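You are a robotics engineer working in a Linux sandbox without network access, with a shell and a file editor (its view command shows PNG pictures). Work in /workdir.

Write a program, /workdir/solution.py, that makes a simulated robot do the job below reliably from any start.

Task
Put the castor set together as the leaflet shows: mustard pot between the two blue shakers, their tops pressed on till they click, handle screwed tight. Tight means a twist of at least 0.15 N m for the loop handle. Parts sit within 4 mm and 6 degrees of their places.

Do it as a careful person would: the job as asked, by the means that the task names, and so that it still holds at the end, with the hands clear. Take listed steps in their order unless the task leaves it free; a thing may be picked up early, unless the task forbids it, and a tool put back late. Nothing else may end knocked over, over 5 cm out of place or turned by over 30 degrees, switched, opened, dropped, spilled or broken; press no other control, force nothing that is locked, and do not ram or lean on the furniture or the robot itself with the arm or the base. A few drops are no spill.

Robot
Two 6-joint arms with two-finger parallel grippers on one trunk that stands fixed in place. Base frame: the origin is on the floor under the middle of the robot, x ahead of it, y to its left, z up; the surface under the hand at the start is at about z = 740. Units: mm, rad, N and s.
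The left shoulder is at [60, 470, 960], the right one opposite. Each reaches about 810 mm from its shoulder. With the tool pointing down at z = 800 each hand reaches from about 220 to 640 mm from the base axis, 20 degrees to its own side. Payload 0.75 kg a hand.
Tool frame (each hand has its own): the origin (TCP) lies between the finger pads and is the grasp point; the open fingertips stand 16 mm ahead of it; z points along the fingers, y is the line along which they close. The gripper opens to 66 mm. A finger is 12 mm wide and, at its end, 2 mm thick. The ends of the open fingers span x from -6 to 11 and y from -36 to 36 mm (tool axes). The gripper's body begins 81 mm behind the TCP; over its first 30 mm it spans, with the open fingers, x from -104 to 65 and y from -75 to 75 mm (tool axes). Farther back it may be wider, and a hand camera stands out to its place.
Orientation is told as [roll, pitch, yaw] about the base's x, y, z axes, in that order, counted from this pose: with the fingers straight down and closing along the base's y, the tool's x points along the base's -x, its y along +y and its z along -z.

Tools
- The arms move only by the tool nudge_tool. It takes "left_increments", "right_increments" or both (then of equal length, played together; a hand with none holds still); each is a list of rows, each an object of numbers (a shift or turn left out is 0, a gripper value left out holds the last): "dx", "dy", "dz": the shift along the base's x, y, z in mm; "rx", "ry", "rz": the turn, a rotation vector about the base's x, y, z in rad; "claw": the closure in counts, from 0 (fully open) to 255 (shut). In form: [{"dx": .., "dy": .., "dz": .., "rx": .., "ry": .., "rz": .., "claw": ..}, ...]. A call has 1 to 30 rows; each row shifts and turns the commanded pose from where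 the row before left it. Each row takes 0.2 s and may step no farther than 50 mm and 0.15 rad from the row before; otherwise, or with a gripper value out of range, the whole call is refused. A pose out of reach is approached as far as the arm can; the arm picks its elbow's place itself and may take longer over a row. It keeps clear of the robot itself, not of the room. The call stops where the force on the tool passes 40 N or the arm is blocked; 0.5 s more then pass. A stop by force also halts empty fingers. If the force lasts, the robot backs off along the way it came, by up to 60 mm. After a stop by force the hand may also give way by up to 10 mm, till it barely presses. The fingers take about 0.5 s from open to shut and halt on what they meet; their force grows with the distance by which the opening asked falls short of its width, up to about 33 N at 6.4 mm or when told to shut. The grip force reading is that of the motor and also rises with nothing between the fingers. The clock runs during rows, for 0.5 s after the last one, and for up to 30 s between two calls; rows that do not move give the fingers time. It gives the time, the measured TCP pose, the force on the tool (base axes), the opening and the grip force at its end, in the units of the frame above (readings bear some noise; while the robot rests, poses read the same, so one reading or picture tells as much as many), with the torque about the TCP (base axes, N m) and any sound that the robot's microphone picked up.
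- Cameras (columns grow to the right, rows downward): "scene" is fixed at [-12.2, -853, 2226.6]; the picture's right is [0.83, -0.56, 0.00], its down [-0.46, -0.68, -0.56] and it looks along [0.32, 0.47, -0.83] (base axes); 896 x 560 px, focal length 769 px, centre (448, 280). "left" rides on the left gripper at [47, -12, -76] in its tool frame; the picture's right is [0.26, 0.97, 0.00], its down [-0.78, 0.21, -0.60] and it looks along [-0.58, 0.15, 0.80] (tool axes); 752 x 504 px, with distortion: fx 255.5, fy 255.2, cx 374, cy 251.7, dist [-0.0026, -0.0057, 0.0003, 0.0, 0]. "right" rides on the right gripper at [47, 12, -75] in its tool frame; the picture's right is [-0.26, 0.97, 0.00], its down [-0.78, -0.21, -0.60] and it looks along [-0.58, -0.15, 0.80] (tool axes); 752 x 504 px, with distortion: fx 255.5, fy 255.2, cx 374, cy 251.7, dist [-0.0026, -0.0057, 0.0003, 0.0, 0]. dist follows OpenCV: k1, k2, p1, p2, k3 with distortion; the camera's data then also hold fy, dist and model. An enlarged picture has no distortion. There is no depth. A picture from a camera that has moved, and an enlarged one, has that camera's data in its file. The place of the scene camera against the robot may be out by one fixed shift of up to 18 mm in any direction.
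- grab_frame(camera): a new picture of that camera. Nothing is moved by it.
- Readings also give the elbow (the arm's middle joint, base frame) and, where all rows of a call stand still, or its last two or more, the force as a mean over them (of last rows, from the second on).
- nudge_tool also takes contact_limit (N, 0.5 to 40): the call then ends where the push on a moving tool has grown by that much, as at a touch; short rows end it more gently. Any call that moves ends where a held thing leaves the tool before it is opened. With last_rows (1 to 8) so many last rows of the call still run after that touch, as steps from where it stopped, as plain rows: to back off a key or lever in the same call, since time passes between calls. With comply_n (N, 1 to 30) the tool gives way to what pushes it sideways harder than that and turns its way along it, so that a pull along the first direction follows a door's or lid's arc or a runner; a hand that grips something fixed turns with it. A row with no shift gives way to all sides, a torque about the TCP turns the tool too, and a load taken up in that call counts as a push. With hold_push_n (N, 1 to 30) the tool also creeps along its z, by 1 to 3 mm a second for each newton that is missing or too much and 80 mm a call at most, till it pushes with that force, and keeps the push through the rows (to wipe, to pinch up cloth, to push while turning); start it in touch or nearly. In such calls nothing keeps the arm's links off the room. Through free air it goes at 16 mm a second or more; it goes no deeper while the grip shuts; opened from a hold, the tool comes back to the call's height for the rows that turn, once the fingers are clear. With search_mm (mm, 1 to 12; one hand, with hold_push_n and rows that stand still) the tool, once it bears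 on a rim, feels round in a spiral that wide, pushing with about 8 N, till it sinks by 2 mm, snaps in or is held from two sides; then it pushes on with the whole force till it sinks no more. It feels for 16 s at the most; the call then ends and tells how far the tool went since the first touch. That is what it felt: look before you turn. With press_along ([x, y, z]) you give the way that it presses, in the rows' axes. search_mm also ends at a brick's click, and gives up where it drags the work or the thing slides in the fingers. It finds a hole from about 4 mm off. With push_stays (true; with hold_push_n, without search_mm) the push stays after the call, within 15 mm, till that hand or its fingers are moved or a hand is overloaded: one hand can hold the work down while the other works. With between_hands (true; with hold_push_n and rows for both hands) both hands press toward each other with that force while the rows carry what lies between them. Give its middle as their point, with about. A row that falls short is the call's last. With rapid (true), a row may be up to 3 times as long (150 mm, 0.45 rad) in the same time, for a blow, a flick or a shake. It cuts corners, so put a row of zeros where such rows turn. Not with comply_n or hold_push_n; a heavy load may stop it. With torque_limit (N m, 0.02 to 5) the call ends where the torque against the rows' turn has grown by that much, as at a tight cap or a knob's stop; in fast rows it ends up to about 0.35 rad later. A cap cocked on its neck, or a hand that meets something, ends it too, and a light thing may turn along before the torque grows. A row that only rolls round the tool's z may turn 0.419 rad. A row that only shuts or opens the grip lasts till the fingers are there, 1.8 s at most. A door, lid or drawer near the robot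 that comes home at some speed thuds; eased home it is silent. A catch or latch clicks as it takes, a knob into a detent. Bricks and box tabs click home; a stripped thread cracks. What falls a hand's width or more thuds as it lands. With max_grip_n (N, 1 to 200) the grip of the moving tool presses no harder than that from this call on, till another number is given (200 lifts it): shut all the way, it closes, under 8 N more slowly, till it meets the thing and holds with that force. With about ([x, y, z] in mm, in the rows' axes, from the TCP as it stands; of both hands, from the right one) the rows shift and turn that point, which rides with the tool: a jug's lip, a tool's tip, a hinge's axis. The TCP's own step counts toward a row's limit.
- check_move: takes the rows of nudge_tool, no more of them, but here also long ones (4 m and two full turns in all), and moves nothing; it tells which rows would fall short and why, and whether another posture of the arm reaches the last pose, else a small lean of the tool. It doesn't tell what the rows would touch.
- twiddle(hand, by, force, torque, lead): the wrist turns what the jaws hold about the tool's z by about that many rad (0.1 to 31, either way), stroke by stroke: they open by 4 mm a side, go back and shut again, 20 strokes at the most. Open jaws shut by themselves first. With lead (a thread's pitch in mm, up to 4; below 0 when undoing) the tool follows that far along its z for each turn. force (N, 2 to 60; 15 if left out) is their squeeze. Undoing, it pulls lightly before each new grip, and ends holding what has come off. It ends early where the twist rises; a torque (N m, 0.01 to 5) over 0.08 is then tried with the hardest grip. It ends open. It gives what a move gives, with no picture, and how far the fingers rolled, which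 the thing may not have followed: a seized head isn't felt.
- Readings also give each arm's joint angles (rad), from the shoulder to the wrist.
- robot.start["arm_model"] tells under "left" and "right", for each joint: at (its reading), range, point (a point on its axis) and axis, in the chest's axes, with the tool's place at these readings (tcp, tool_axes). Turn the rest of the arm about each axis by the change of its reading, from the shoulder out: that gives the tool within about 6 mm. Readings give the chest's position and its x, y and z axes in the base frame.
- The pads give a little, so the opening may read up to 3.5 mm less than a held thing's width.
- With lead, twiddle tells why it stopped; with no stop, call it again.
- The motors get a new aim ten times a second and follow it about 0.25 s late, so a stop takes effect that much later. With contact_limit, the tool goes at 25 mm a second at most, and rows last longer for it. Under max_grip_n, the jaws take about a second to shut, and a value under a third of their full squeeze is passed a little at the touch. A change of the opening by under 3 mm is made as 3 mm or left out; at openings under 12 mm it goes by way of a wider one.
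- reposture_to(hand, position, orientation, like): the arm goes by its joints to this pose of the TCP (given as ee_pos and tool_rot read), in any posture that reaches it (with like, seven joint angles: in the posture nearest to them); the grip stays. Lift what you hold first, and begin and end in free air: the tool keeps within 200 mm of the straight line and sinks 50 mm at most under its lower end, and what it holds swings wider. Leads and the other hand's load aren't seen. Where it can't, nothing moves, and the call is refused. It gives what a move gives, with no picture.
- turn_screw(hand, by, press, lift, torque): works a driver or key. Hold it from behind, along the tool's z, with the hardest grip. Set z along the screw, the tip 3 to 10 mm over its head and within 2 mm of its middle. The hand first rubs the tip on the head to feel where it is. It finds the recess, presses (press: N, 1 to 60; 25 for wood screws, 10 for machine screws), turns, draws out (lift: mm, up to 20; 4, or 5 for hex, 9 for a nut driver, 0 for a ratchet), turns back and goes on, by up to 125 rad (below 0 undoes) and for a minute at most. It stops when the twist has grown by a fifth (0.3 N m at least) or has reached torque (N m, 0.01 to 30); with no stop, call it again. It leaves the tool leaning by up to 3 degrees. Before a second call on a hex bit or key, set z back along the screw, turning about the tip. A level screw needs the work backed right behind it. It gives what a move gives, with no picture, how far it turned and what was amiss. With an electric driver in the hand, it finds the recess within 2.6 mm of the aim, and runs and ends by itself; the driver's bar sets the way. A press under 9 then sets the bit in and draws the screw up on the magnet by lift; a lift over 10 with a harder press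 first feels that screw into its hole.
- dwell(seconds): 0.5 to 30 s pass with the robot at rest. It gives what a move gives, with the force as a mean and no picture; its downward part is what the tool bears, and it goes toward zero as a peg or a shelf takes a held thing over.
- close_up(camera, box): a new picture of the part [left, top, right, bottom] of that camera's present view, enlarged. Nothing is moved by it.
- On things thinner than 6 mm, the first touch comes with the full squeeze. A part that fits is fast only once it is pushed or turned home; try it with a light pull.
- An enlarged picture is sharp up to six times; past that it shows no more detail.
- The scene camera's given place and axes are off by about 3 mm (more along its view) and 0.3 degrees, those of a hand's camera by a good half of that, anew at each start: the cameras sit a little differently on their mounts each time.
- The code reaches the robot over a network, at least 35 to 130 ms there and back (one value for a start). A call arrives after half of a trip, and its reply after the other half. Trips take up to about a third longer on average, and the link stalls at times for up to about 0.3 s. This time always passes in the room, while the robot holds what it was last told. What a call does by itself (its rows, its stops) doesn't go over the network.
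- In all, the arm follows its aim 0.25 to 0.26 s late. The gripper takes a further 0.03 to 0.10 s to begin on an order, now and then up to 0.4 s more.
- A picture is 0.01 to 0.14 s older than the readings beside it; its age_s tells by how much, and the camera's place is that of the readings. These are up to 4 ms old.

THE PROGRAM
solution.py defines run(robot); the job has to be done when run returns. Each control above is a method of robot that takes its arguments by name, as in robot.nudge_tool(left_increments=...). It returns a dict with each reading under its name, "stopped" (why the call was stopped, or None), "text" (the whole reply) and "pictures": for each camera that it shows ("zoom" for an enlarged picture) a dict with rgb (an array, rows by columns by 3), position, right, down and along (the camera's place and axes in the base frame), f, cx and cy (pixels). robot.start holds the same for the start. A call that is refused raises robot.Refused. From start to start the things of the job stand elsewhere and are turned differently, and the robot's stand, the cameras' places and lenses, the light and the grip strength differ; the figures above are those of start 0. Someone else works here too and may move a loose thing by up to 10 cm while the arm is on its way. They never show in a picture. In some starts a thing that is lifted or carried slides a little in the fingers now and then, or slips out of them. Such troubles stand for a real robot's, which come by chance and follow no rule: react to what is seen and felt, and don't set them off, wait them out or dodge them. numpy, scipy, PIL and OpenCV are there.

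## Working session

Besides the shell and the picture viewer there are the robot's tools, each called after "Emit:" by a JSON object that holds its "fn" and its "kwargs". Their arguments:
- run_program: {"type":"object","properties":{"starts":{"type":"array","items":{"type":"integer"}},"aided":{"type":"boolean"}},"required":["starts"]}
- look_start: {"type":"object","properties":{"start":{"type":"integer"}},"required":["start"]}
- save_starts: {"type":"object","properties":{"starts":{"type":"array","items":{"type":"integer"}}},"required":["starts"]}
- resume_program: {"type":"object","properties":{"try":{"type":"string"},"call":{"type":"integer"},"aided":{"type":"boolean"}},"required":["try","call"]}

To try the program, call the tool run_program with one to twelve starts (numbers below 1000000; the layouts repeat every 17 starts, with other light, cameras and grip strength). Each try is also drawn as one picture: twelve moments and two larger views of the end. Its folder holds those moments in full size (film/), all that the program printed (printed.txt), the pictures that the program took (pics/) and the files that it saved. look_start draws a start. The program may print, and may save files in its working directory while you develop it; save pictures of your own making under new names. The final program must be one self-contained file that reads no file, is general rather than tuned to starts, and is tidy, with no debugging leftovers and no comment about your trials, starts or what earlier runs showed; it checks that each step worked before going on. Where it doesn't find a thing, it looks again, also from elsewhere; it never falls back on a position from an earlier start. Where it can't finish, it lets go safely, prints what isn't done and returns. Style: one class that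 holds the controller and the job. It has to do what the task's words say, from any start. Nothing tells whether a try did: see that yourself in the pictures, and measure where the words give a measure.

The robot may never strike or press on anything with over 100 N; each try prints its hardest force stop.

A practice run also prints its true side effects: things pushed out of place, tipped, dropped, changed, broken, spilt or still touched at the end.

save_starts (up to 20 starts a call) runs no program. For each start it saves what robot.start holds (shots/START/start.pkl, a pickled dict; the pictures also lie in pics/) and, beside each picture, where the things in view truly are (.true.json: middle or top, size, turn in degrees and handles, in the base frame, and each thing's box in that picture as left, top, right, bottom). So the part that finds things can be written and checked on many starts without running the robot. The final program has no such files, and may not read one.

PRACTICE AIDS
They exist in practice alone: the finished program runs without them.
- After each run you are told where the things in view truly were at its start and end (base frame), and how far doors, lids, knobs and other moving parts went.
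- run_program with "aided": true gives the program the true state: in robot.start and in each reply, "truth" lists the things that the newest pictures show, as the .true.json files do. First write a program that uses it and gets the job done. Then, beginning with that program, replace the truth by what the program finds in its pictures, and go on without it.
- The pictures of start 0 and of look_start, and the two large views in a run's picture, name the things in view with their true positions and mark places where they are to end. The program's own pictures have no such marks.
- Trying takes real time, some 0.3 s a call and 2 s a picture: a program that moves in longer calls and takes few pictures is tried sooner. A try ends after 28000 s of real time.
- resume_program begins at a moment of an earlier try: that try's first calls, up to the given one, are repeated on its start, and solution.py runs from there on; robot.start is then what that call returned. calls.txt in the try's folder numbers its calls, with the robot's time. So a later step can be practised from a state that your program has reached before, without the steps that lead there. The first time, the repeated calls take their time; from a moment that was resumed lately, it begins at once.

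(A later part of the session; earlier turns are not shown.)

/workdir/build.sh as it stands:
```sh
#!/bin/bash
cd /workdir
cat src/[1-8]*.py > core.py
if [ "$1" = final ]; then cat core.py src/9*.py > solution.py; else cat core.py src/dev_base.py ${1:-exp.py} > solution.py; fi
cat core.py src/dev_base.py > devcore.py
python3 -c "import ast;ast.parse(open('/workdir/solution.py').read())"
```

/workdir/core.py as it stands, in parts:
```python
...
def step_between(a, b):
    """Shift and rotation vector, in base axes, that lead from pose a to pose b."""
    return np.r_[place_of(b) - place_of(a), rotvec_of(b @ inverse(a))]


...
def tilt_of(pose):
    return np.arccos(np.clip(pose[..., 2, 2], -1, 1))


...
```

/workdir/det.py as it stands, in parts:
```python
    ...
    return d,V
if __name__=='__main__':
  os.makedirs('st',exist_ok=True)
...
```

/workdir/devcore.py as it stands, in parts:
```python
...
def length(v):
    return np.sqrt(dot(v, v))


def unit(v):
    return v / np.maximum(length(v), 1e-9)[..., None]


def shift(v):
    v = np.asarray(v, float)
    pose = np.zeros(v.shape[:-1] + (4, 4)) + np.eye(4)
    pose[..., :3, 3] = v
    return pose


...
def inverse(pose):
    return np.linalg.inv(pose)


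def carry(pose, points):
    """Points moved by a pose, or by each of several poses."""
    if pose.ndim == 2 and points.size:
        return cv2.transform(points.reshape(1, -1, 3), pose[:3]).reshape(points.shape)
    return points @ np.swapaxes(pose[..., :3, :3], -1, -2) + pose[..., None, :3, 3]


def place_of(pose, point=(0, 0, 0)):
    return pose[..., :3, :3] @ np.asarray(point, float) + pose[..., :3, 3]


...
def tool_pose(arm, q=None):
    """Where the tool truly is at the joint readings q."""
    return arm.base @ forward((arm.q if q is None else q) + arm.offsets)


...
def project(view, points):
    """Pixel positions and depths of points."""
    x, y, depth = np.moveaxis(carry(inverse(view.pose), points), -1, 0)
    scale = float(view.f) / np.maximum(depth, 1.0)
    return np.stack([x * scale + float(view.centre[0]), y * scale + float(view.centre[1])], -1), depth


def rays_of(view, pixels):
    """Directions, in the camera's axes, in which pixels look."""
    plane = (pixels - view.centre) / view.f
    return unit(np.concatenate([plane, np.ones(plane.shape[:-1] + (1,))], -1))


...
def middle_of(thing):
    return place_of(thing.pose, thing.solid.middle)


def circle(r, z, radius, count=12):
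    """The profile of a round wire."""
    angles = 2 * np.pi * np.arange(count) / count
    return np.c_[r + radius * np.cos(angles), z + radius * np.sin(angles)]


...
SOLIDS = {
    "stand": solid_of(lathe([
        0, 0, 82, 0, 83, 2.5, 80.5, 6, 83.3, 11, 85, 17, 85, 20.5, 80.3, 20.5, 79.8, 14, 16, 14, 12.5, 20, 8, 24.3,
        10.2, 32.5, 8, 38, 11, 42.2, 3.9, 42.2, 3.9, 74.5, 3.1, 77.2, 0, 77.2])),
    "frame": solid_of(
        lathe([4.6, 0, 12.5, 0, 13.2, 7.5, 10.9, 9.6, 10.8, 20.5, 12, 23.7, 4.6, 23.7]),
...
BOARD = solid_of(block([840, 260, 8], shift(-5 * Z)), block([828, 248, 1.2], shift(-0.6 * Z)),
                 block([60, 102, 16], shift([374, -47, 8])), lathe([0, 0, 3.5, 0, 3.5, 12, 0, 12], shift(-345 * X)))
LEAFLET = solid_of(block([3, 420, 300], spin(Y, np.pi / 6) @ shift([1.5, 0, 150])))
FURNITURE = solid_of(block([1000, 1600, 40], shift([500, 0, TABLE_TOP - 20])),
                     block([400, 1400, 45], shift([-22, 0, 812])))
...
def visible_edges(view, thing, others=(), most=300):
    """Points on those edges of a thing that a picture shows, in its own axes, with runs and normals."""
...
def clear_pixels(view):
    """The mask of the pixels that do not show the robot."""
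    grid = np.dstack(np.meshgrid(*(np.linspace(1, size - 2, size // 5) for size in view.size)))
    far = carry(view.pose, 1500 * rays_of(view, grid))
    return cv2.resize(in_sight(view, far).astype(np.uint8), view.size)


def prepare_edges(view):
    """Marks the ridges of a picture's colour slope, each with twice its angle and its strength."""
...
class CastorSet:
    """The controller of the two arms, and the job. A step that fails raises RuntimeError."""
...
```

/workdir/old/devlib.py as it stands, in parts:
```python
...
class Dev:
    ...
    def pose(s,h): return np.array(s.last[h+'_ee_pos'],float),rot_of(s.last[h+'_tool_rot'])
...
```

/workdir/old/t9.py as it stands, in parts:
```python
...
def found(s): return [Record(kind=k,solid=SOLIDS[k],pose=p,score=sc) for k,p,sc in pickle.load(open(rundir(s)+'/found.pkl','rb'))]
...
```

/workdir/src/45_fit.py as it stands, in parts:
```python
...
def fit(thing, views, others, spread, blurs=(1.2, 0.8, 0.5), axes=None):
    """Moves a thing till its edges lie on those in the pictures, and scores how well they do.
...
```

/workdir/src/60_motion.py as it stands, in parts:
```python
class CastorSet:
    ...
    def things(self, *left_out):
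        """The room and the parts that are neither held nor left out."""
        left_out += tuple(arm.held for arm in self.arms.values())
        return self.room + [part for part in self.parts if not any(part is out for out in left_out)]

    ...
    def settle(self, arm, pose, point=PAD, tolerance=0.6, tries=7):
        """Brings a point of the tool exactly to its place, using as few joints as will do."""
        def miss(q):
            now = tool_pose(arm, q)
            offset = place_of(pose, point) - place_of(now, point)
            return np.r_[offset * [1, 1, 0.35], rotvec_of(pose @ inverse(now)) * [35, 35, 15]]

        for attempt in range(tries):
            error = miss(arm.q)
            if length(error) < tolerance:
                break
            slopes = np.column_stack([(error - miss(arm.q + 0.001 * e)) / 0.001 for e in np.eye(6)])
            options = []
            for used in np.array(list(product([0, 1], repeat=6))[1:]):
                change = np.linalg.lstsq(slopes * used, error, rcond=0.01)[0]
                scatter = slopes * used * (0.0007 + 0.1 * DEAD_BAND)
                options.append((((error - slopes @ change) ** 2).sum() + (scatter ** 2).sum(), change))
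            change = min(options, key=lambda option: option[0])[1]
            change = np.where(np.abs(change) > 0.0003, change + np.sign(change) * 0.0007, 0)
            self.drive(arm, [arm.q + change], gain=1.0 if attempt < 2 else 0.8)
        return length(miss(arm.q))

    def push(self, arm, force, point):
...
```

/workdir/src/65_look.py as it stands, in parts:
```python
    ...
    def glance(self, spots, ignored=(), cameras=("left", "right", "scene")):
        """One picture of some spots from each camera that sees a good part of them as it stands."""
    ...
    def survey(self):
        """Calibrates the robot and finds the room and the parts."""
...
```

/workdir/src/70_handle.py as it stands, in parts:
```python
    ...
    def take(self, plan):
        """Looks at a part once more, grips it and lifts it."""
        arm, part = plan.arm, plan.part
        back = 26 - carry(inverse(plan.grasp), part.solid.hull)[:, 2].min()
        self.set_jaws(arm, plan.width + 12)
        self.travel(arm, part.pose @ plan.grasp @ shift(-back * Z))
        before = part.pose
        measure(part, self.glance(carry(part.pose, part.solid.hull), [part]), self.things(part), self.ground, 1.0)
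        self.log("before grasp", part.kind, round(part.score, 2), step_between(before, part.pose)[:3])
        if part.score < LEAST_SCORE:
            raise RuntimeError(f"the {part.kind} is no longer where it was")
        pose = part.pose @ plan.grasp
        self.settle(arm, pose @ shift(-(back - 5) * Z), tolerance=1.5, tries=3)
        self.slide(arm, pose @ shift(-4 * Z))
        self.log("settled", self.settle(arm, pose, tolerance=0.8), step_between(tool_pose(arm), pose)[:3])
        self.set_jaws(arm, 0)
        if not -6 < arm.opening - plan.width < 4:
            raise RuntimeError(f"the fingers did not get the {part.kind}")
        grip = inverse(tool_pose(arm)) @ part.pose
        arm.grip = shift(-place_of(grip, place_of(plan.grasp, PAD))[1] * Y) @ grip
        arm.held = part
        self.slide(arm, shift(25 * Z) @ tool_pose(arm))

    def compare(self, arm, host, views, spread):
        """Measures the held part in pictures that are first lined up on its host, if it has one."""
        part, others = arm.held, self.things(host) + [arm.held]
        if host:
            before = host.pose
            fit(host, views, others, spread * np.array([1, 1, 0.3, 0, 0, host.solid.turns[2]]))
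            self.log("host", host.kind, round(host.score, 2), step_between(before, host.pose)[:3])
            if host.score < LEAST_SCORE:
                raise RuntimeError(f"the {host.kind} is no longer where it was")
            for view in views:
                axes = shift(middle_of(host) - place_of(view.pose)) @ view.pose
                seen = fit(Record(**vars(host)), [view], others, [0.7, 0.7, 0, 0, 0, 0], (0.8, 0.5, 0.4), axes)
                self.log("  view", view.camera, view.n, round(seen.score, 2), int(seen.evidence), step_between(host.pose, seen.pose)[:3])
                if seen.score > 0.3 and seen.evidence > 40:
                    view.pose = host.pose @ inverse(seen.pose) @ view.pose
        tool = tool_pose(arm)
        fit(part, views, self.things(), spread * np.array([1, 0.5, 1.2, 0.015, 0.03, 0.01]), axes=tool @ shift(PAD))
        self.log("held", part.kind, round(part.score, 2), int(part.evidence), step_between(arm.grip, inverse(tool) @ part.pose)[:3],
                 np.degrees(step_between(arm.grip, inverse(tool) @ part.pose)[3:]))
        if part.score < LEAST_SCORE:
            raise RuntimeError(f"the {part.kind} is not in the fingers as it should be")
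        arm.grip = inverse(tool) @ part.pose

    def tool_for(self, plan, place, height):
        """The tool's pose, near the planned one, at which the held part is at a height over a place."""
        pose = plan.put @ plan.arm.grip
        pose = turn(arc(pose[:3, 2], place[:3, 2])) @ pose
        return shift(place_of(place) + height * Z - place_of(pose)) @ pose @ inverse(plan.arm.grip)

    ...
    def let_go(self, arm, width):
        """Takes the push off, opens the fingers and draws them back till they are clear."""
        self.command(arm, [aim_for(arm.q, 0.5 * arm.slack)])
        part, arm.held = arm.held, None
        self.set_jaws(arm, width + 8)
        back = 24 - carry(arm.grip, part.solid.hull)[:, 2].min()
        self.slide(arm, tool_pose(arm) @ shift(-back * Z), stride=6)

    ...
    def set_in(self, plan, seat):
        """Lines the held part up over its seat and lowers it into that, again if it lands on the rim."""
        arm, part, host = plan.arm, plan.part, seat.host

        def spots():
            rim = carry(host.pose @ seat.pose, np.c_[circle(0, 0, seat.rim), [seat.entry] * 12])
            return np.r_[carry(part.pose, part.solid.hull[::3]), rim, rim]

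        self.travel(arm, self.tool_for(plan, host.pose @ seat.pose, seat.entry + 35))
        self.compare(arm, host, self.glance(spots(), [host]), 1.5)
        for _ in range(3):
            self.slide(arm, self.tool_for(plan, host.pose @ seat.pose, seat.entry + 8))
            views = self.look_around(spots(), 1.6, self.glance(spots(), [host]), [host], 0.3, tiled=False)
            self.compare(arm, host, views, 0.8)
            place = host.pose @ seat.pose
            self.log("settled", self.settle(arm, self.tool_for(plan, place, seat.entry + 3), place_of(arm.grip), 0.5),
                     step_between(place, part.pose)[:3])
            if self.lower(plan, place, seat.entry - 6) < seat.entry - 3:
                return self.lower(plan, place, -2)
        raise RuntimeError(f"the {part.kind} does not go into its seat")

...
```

```bash
cd /workdir; cat > src/dev_base.py <<'E'

import pickle, os, sys, time
np.set_printoptions(precision=1, suppress=True, linewidth=200)
SHORT={'castor stand':'stand','ring frame':'frame','red cruet':'cruet','glass stopper':'stopper','blue shaker':'shaker','yellow mustard pot':'pot','mustard lid':'lid','shaker top':'top','loop handle':'handle'}
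class Dev(CastorSet):
    ncall = 0; truth = ()
    def call(self, name, **a):
        self.ncall += 1; r = CastorSet.call(self, name, **a)
        if 'truth' in r: self.truth = r['truth']
        with open('calls.log', 'a') as f:
            h = 'left' if 'left_increments' in a or a.get('hand') == 'left' else 'right'
            o = {k: (len(v) if k.endswith('increments') else v) for k, v in a.items()}
            extra = [l for l in r.get('text', '').split('\n') if l and not l.startswith(('left_', 'right_', 'chest', 'time')) and 'joints allow' not in l and 'times; it' not in l]
            if name == 'dwell' and hasattr(self, 'last'): h = self.last
            self.last = h if name != 'close_up' else getattr(self, 'last', h)
            if name == 'close_up': print(self.ncall, 'pic', a['camera'], file=f)
            else: print(self.ncall, name[:5], *(f'{k.split("_inc")[0]}={v}' for k, v in o.items()), *([r['time'], place_of(tool_pose(self.arms[h])), 'F', r[h+'_contact_force'], 'T', r[h+'_ft_torque'], 'w', r[h+'_width'], r[h+'_finger_force']] if h+'_ee_pos' in r else []), r.get('stopped') or '', *extra, file=f)
        return r
    def picture(self, camera, box=None):
        v = CastorSet.picture(self, camera, box); v.n = self.ncall
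        os.makedirs('views', exist_ok=True)
        w = Record(**{k: x for k, x in vars(v).items() if k not in ('clear', 'ridges', 'gaps', 'open', 'features', 'dots', 'rgb')})
        w.jpg = cv2.imencode('.jpg', v.rgb[..., ::-1], [1, 97])[1]; w.parts = [(p.kind, p.pose) for p in self.parts]; w.truth = self.truth
        pickle.dump(w, open(f'views/{v.n:04d}.pkl', 'wb'))
        return v
    def save(self, name='', path=None):
        d = {k: v for k, v in vars(self).items() if k not in ('robot', 'reply')}
        class P(pickle.Pickler):
            def persistent_id(_, o): return next((k for k, v in ALL.items() if v is o), None)
        P(open(path or f'state_{self.ncall}.pkl', 'wb')).dump(d)
        if not path: self.log('CHECKPOINT', name, self.ncall, 'cpu', round(time.process_time()))
    @classmethod
    def load(cls, robot, path):
        class U(pickle.Unpickler):
            def persistent_load(_, k): return ALL[k]
        s = cls.__new__(cls); vars(s).update(U(open(path, 'rb')).load()); s.robot = robot; s.reply = getattr(robot, 'start', None)
        if robot: s.ncall0 = s.ncall
        return s
    def true(self, thing):
        T = [t for t in self.truth if SHORT.get(t['name']) == thing.kind]
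        if not T: return None
        t = min(T, key=lambda t: length(t['centre'] - middle_of(thing))); return np.r_[t['centre'], t['tilt']]
    def log(self, *a): print('   #', *(round(x, 2) if isinstance(x, float) else x for x in a), file=open('calls.log', 'a'))
ALL = dict(SOLIDS, BOARD=BOARD, LEAFLET=LEAFLET, FURNITURE=FURNITURE)
def layout(): return int(os.getcwd().split('start')[-1].split('_')[0]) % 17
def resumed(robot):
    """the state named in /workdir/resume.txt: lines 'layout run call'"""
    for line in open('/workdir/resume.txt'):
        s, run, call = line.split()
        if int(s) == layout(): found = run, call
    return Dev.load(robot, f'/workdir/runs/{found[0]}/state_{found[1]}.pkl')
E
cat > viz.py <<'E'
from devcore import *
import glob
def lv(run,n):
    v=pickle.load(open(glob.glob(f'runs/{run}*/views/{n:04d}.pkl')[0],'rb')); v.rgb=np.ascontiguousarray(cv2.imdecode(v.jpg,1)[...,::-1])
    v.features=None; v.clear=None; v.clear=clear_pixels(v); v.things=[Record(kind=k,pose=p,solid=SOLIDS[k]) for k,p in v.parts]; return prepare_edges(v)
def st(run,n): return Dev.load(None,glob.glob(f'runs/{run}*/state_{n}.pkl')[0])
E
sed -n '/^def draw/,$p' old/../viz.py >/dev/null; cat >> viz.py <<'E'
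def draw(v,things,others=(),im=None,k=1,col=(0,255,0)):
    im=cv2.resize(v.rgb,None,fx=k,fy=k,interpolation=cv2.INTER_CUBIC) if im is None else im
    for t in things:
        e=visible_edges(v,t,[o for o in list(others)+list(things) if o is not t])
        for p in (project(v,carry(t.pose,e.points))[0]+.5)*k-.5: cv2.circle(im,(int(p[0]*16),int(p[1]*16)),14,col,-1,cv2.LINE_AA,4)
    return im
def sheet(ims,cols,w,out='v/a.png',h=None):
    h=h or int(w*ims[0].shape[0]/ims[0].shape[1]); ims=[cv2.resize(i,(w,h),interpolation=cv2.INTER_AREA) for i in ims]
    ims+=[np.zeros_like(ims[0])]*(-len(ims)%cols)
    cv2.imwrite(out,np.vstack([np.hstack(ims[i:i+cols]) for i in range(0,len(ims),cols)])[...,::-1])
def crop(v,c,half,size=400):
    """virtual camera looking at c, upright, half-width in mm"""
    eye=place_of(v.pose); z=unit(c-eye); x=unit(np.cross(z,Z)) if abs(z[2])<.98 else unit(np.cross(z,X)); y=np.cross(z,x)
    P=shift(eye); P[:3,:3]=np.c_[x,y,z]; f=np.linalg.norm(c-eye)*size/2/half
    w=Record(pose=P,f=f,centre=np.array([size/2-.5]*2),camera=v.camera,size=np.array([size,size]),blockers=[p@inverse(v.pose)@P for p in v.blockers])
    g=np.dstack(np.meshgrid(np.arange(size),np.arange(size))); pix,_=project(v,eye+100*rays_of(w,g)@P[:3,:3].T); pix=pix.astype('f4')
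    w.rgb=cv2.remap(v.rgb,pix[...,0],pix[...,1],cv2.INTER_CUBIC); w.clear=cv2.remap(v.clear,pix[...,0],pix[...,1],cv2.INTER_NEAREST); return w
def ortho(v,P,u,w,ru,rw,k,step=10,grid=True,gain=1.):
    """warp picture onto plane through P's origin spanned by world dirs u (right), w (up)"""
    U,W=np.meshgrid(np.arange(ru[0],ru[1],1/k),np.arange(rw[1],rw[0],-1/k)); pix,_=project(v,P+U[...,None]*u+W[...,None]*w); pix=pix.astype('f4')
    im=cv2.remap(v.rgb,pix[...,0],pix[...,1],cv2.INTER_CUBIC); im=(255*(im/255.)**gain).astype('u1'); g=im.copy()
    for a in range(-300,300,step):
        if ru[0]<=a<ru[1]: x=int(round((a-ru[0])*k)); cv2.line(g,(x,0),(x,im.shape[0]),(0,255,255),1); cv2.putText(im,str(a),(x+2,12),0,.4,(255,255,0))
        if rw[0]<a<=rw[1]: y=int(round((rw[1]-a)*k)); cv2.line(g,(0,y),(im.shape[1],y),(0,255,255),1); cv2.putText(im,str(a),(2,y-2),0,.4,(255,255,0))
    return cv2.addWeighted(im,.75,g,.25,0) if grid else im
if __name__=='__main__':
    # viz.py run cols width n n n.. ; a trailing + draws the believed parts
    run,cols,w=sys.argv[1],int(sys.argv[2]),int(sys.argv[3]); ims=[]
    for a in sys.argv[4:]:
        v=lv(run,int(a.rstrip('+'))); im=draw(v,v.things) if a.endswith('+') else v.rgb.copy(); cv2.putText(im,a,(5,30),0,1,(255,255,0),2); ims.append(im)
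    sheet(ims,cols,w)
E
cat > exp.py <<'E'
def run(robot):
    d=Dev(robot); d.survey(); d.save('survey')
    print(d.ncall,len(d.parts),*('%s%.0f'%(p.kind[:3],100*p.score) for p in d.parts), round(time.process_time()))
E
./build.sh; df -h /workdir | tail -1
```

```text
/dev/vda        252G  3.6G   78G   5% /
```

Emit:
{"fn": "run_program", "kwargs": {"starts": [15,12], "aided": true}}

```text
start 15: the program ran to its end; ended at 148 s after 93 calls; force stops 0; side effects: none; picture: runs/015_start15/film.png
truly, at the start (base frame, mm): castor stand middle [516.0, -177.0, 787.0], turned -7.0 degrees; ring frame middle [512.0, 56.0, 761.0], turned -4.0 degrees; red cruet middle [449.0, -432.0, 795.0], turned 14.0 degrees; glass stopper middle [644.0, -306.0, 769.0], turned -73.0 degrees; red cruet middle [672.0, -163.0, 795.0], turned -83.0 degrees; glass stopper middle [474.0, -659.0, 749.0], turned -22.0 degrees; blue shaker middle [548.0, -305.0, 786.0], turned -91.0 degrees; blue shaker middle [547.0, -375.0, 786.0], turned -91.0 degrees; yellow mustard pot middle [631.0, -461.0, 778.0], turned -108.0 degrees; mustard lid middle [404.0, -323.0, 760.0], turned 133.0 degrees; shaker top middle [478.0, -303.0, 760.0], turned -91.0 degrees; shaker top middle [477.0, -373.0, 760.0], turned -91.0 degrees; loop handle middle [565.0, 266.0, 755.0], turned 133.0 degrees; purple felt board middle [551.0, -160.0, 752.0], turned -91.0 degrees
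truly, at the end (base frame, mm): castor stand middle [516.0, -177.0, 787.0], turned -7.0 degrees; ring frame middle [512.0, 56.0, 761.0], turned -4.0 degrees; red cruet middle [449.0, -432.0, 795.0], turned 14.0 degrees; glass stopper middle [644.0, -306.0, 769.0], turned -73.0 degrees; red cruet middle [672.0, -163.0, 795.0], turned -83.0 degrees; glass stopper middle [474.0, -659.0, 749.0], turned -22.0 degrees; blue shaker middle [547.0, -375.0, 786.0], turned -91.0 degrees; yellow mustard pot middle [631.0, -461.0, 778.0], turned -108.0 degrees; shaker top middle [477.0, -373.0, 760.0], turned -91.0 degrees; loop handle middle [565.0, 266.0, 755.0], turned 133.0 degrees; purple felt board middle [551.0, -160.0, 752.0], turned -91.0 degrees; castor set leaflet middle [808.0, -116.0, 873.0], turned -89.0 degrees
93 13 sta54 fra54 cru65 cru59 sha57 sha56 pot70 han41 top55 top54 lid41 sto39 sto40 72

start 12: the program ran to its end; ended at 143 s after 96 calls; force stops 0; side effects: none; picture: runs/015_start12/film.png
truly, at the start (base frame, mm): castor stand middle [534.0, 49.0, 787.0], turned -91.0 degrees; ring frame middle [514.0, 274.0, 761.0], turned 172.0 degrees; red cruet middle [355.0, 82.0, 760.0], turned 85.0 degrees; glass stopper middle [428.0, -154.0, 769.0], turned -12.0 degrees; red cruet middle [715.0, -121.0, 781.0], turned 144.0 degrees; glass stopper middle [555.0, -301.0, 769.0], turned 138.0 degrees; blue shaker middle [541.0, -96.0, 786.0], turned -91.0 degrees; blue shaker middle [540.0, -166.0, 786.0], turned -91.0 degrees; yellow mustard pot middle [629.0, -232.0, 778.0], turned 135.0 degrees; mustard lid middle [405.0, -398.0, 756.0], turned -92.0 degrees; shaker top middle [471.0, -95.0, 760.0], turned -91.0 degrees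; shaker top middle [470.0, -165.0, 760.0], turned -91.0 degrees; loop handle middle [536.0, 440.0, 757.0], turned -58.0 degrees; purple felt board middle [544.0, 49.0, 752.0], turned -91.0 degrees
truly, at the end (base frame, mm): castor stand middle [534.0, 49.0, 787.0], turned -91.0 degrees; ring frame middle [514.0, 274.0, 761.0], turned 172.0 degrees; red cruet middle [355.0, 82.0, 760.0], turned 85.0 degrees; glass stopper middle [428.0, -154.0, 769.0], turned -12.0 degrees; red cruet middle [715.0, -121.0, 781.0], turned 144.0 degrees; glass stopper middle [555.0, -301.0, 769.0], turned 138.0 degrees; blue shaker middle [541.0, -96.0, 786.0], turned -91.0 degrees; blue shaker middle [540.0, -166.0, 786.0], turned -91.0 degrees; yellow mustard pot middle [629.0, -232.0, 778.0], turned 135.0 degrees; mustard lid middle [405.0, -398.0, 756.0], turned -92.0 degrees; shaker top middle [471.0, -95.0, 760.0], turned -91.0 degrees; shaker top middle [470.0, -165.0, 760.0], turned -91.0 degrees; loop handle middle [536.0, 440.0, 757.0], turned -58.0 degrees; purple felt board middle [544.0, 49.0, 752.0], turned -91.0 degrees
96 13 sta59 fra61 cru70 cru55 sha60 sha57 pot72 han44 lid54 top52 sto51 sto48 top48 70
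```

```bash
cd /workdir; python3 - <<'E'
def sub(f,a,b,n=1):
    s=open(f).read(); assert s.count(a)>=1,(f,a); open(f,'w').write(s.replace(a,b) if n==0 else s.replace(a,b,n))
f='src/70_handle.py'
sub(f,'''        self.log("settled", self.settle(arm, pose, tolerance=0.8), step_between(tool_pose(arm), pose)[:3])
''','''        self.settle(arm, pose, tolerance=0.8)
''')
sub(f,'''            self.log("settled", self.settle(arm, self.tool_for(plan, place, seat.entry + 3), place_of(arm.grip), 0.5),
                     step_between(place, part.pose)[:3])
''','''            self.settle(arm, self.tool_for(plan, place, seat.entry + 3), place_of(arm.grip), 0.5)
''')
sub(f,'''        arm.grip = inverse(tool) @ part.pose

''','''        arm.grip = inverse(tool) @ part.pose
        self.log("  est-true", *[(middle_of(p) - self.true(p)[:3], round(np.degrees(tilt_of(p.pose)), 1), self.true(p)[3]) for p in (part, host) if p and self.true(p) is not None])

''')
f='src/60_motion.py'
sub(f,'''        return length(miss(arm.q))
''','''        self.log("settled", attempt, length(miss(arm.q)), place_of(tool_pose(arm), point) - place_of(pose, point))
''')
E
echo "15 015_start15 93
12 015_start12 96" > resume.txt
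cat > exp.py <<'E'
def run(robot):
    d=resumed(robot); P={p.kind:p for p in d.parts}
    seat=Record(host=P['stand'],pose=shift(42.2*Z),entry=35,rim=9)
    plan=d.plan(P['frame'],[(seat.host.pose@seat.pose,60,0)])
    d.take(plan); d.save('taken')
    print(d.set_in(plan,seat)); d.let_go(plan.arm,plan.width)
    fr=P['frame']; b=fr.pose; fit(fr,d.glance(carry(fr.pose,fr.solid.hull),[fr]),d.things(fr),[1,1,2,.01,.01,.03]); d.log('after',fr.score,step_between(b,fr.pose)[:3],step_between(P['stand'].pose,fr.pose)[:3],d.true(fr))
    d.save('frame')
E
./build.sh
cat > lg <<'E'
#!/bin/bash
# lg RUN [from-line-pattern]  : shows calls.log
cat /workdir/runs/$1*/calls.log | grep -v " pic " | cut -c1-${W:-200}
E
chmod +x lg
```

```text
(no output)
```

Emit:
{"fn": "resume_program", "kwargs": {"try": "015_start15", "call": 93, "aided": true}}

```text
start 15: the program ran to its end; ended at 199 s after 32 calls; force stops 0; side effects: none; picture: runs/016_start15/film.png
truly, at the start (base frame, mm): castor stand middle [516.0, -177.0, 787.0], turned -7.0 degrees; ring frame middle [512.0, 56.0, 761.0], turned -4.0 degrees; red cruet middle [449.0, -432.0, 795.0], turned 14.0 degrees; glass stopper middle [644.0, -306.0, 769.0], turned -73.0 degrees; red cruet middle [672.0, -163.0, 795.0], turned -83.0 degrees; glass stopper middle [474.0, -659.0, 749.0], turned -22.0 degrees; blue shaker middle [548.0, -305.0, 786.0], turned -91.0 degrees; blue shaker middle [547.0, -375.0, 786.0], turned -91.0 degrees; yellow mustard pot middle [631.0, -461.0, 778.0], turned -108.0 degrees; mustard lid middle [404.0, -323.0, 760.0], turned 133.0 degrees; shaker top middle [478.0, -303.0, 760.0], turned -91.0 degrees; shaker top middle [477.0, -373.0, 760.0], turned -91.0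 degrees; loop handle middle [565.0, 266.0, 755.0], turned 133.0 degrees; purple felt board middle [551.0, -160.0, 752.0], turned -91.0 degrees
truly, at the end (base frame, mm): castor stand middle [515.0, -177.0, 787.0], turned -7.0 degrees; ring frame middle [510.0, -177.0, 803.0], turned -85.0 degrees; red cruet middle [449.0, -432.0, 795.0], turned 14.0 degrees; glass stopper middle [644.0, -306.0, 769.0], turned -73.0 degrees; red cruet middle [672.0, -163.0, 795.0], turned -83.0 degrees; glass stopper middle [474.0, -659.0, 749.0], turned -22.0 degrees; blue shaker middle [548.0, -305.0, 786.0], turned -91.0 degrees; blue shaker middle [547.0, -375.0, 786.0], turned -91.0 degrees; yellow mustard pot middle [631.0, -461.0, 778.0], turned -108.0 degrees; mustard lid middle [404.0, -323.0, 760.0], turned 133.0 degrees; shaker top middle [478.0, -303.0, 760.0], turned -91.0 degrees; shaker top middle [477.0, -373.0, 760.0], turned -91.0 degrees; loop handle middle [565.0, 266.0, 755.0], turned 133.0 degrees; purple felt board middle [551.0, -160.0, 752.0], turned -91.0 degrees; castor set leaflet middle [808.0, -116.0, 873.0], turned -89.0 degrees
0.2132286702815236
```

```bash
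cd /workdir; ./lg 016
```

```text
   # plan frame right 0.69 pitch -40 [ 518.8 -177.3  791. ]
94 nudge right=2 max_grip_n=200 149.7 [ 547.8 -618.3  990.8] F [20.8, -12.4, 2.1] T [0.13, 0.03, 0.02] w 35.0 0.0 
95 nudge left=25 155.3 [ 299.2  507.4 1015.2] F [9.3, -0.6, 0.6] T [0.11, -0.35, -0.02] w 66.0 0.0 
96 nudge right=28 161.5 [487.9  30.9 820.5] F [-2.1, -3.3, 5.7] T [-0.29, 0.3, -0.06] w 35.0 0.0 
   # before grasp frame 0.53 [-0.  -0.3  0.6]
99 nudge right=3 163.1 [489.1  34.3 814.8] F [-0.6, -1.1, 4.5] T [-0.35, 0.18, 0.05] w 35.0 0.1 
   # settled 1 1.44 [-0.9  1.   0.6]
100 nudge right=7 165.1 [512.6  57.5 780.4] F [-17.0, -20.9, 5.1] T [0.27, -0.2, 0.04] w 35.0 0.1 
101 nudge right=3 166.3 [512.3  57.4 773.7] F [-19.8, -22.1, 5.4] T [0.25, -0.25, 0.06] w 35.0 0.2 
   # settled 1 0.65 [-0.1 -0.4 -1.2]
102 nudge right=2 max_grip_n=200 167.4 [512.6  57.3 773.8] F [-10.6, -13.6, 4.8] T [-0.1, 0.26, -0.02] w 23.3 24.9 
103 nudge right=5 169.0 [510.4  55.4 787.9] F [15.6, 20.3, -11.0] T [0.23, -0.29, 0.03] w 23.3 24.6 
   # CHECKPOINT taken 103 cpu 2
104 nudge right=24 174.5 [ 516.  -177.2  888.9] F [3.9, 4.2, 3.4] T [0.02, 0.13, -0.06] w 23.3 24.9 
   # host stand 0.53 [-0.1 -0.1  0.3]
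   #   view right 105 0.47 761 [0.1 0.  0.1]
   #   view scene 106 0.57 750 [-0.1  0.  -0.1]
   # held frame 0.6 2756 [ 1.1  0.2 -0.2] [0.5 0.  0.2]
   #   est-true (array([12.1,  3.6,  0.2]), np.float64(0.7), np.float64(1.0)) (array([ 2.7, -0.3,  0.7]), np.float64(0.0), np.float64(0.0))
107 nudge right=6 176.7 [ 516.9 -174.3  859.7] F [1.1, 2.5, 4.2] T [-0.22, 0.16, -0.32] w 23.3 25.1 
   # host stand 0.52 [0.2 0.1 0.1]
   #   view right 108 0.44 980 [ 0.1 -0.   0.2]
   #   view scene 109 0.58 661 [-0.1  0.  -0.1]
   # held frame 0.59 2736 [-0.4  0.1  0. ] [-0.  -0.   0.1]
   #   est-true (array([12.2,  3.6,  1.2]), np.float64(0.0), np.float64(0.0)) (array([ 2.9, -0.3,  0.8]), np.float64(0.0), np.float64(0.0))
110 nudge right=3 178.4 [ 515.6 -176.8  851.6] F [5.0, 5.0, 3.3] T [-0.23, 0.17, -0.31] w 23.3 24.6 
111 nudge right=3 179.6 [ 516.1 -174.   854.6] F [-7.2, -7.6, -0.2] T [-0.1, -0.01, -0.03] w 23.3 25.2 
112 nudge right=3 180.8 [ 516.3 -175.1  855. ] F [-8.7, -9.0, -0.8] T [0.33, 0.03, 0.19] w 23.3 24.9 
113 nudge right=3 182.0 [ 516.3 -175.1  854.9] F [-2.9, -3.3, -0.6] T [0.06, -0.09, 0.17] w 23.3 24.9 
114 nudge right=3 183.2 [ 515.2 -175.4  854.3] F [-4.5, -4.3, -1.1] T [0.12, -0.11, 0.18] w 23.3 24.8 
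115 nudge right=3 184.4 [ 516.1 -176.7  855.7] F [-5.7, -7.2, 0.6] T [0.26, 0.05, 0.04] w 23.3 24.7 
116 nudge right=3 185.6 [ 515.4 -175.9  854.7] F [-1.1, -0.9, 1.7] T [-0.38, 0.02, -0.15] w 23.3 25.4 
   # settled 6 0.66 [-0.5 -0.3  0.9]
117 nudge right=4 186.9 [ 514.8 -176.7  847.7] F [1.2, -0.3, 4.0] T [-0.22, 0.14, -0.27] w 23.3 24.8 
   # lower 29 [-0.8 -1.2 31.9]
118 nudge right=7 188.9 [ 513.8 -176.6  844.7] F [15.1, 11.1, 4.2] T [-0.27, -0.16, -0.19] w 23.3 24.8 
   # lower 29 [-2.  -0.8 28.9]
   # lowered [-2.  -0.8 28.9]
119 nudge right=9 191.3 [ 514.7 -175.6  816. ] F [-10.3, -9.7, 4.6] T [-0.18, 0.17, -0.18] w 23.3 24.9 
   # lower -2 [-1.   0.1  0.2]
120 nudge right=6 193.1 [ 514.7 -175.9  816. ] F [15.9, 14.4, 5.8] T [-0.29, 0.1, -0.19] w 23.3 24.5 
   # lowered [-0.9 -0.2  0.2]
121 nudge right=3 194.3 [ 514.6 -175.7  816. ] F [7.5, 7.9, -0.1] T [0.09, 0.07, -0.02] w 23.3 25.1 
122 nudge right=2 max_grip_n=200 195.5 [ 514.4 -175.8  815.8] F [0.8, 0.4, -0.8] T [0.15, -0.14, 0.16] w 31.3 0.0 
123 nudge right=12 198.5 [ 484.  -157.7  858. ] F [14.0, 14.6, -6.4] T [0.27, -0.14, 0.32] w 31.3 0.1 
   # after 0.57 [-0.   0.3  0.2] [-1.1  0.2 42.6] [ 510. -177.  803.    0.]
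   # CHECKPOINT frame 125 cpu 3
```

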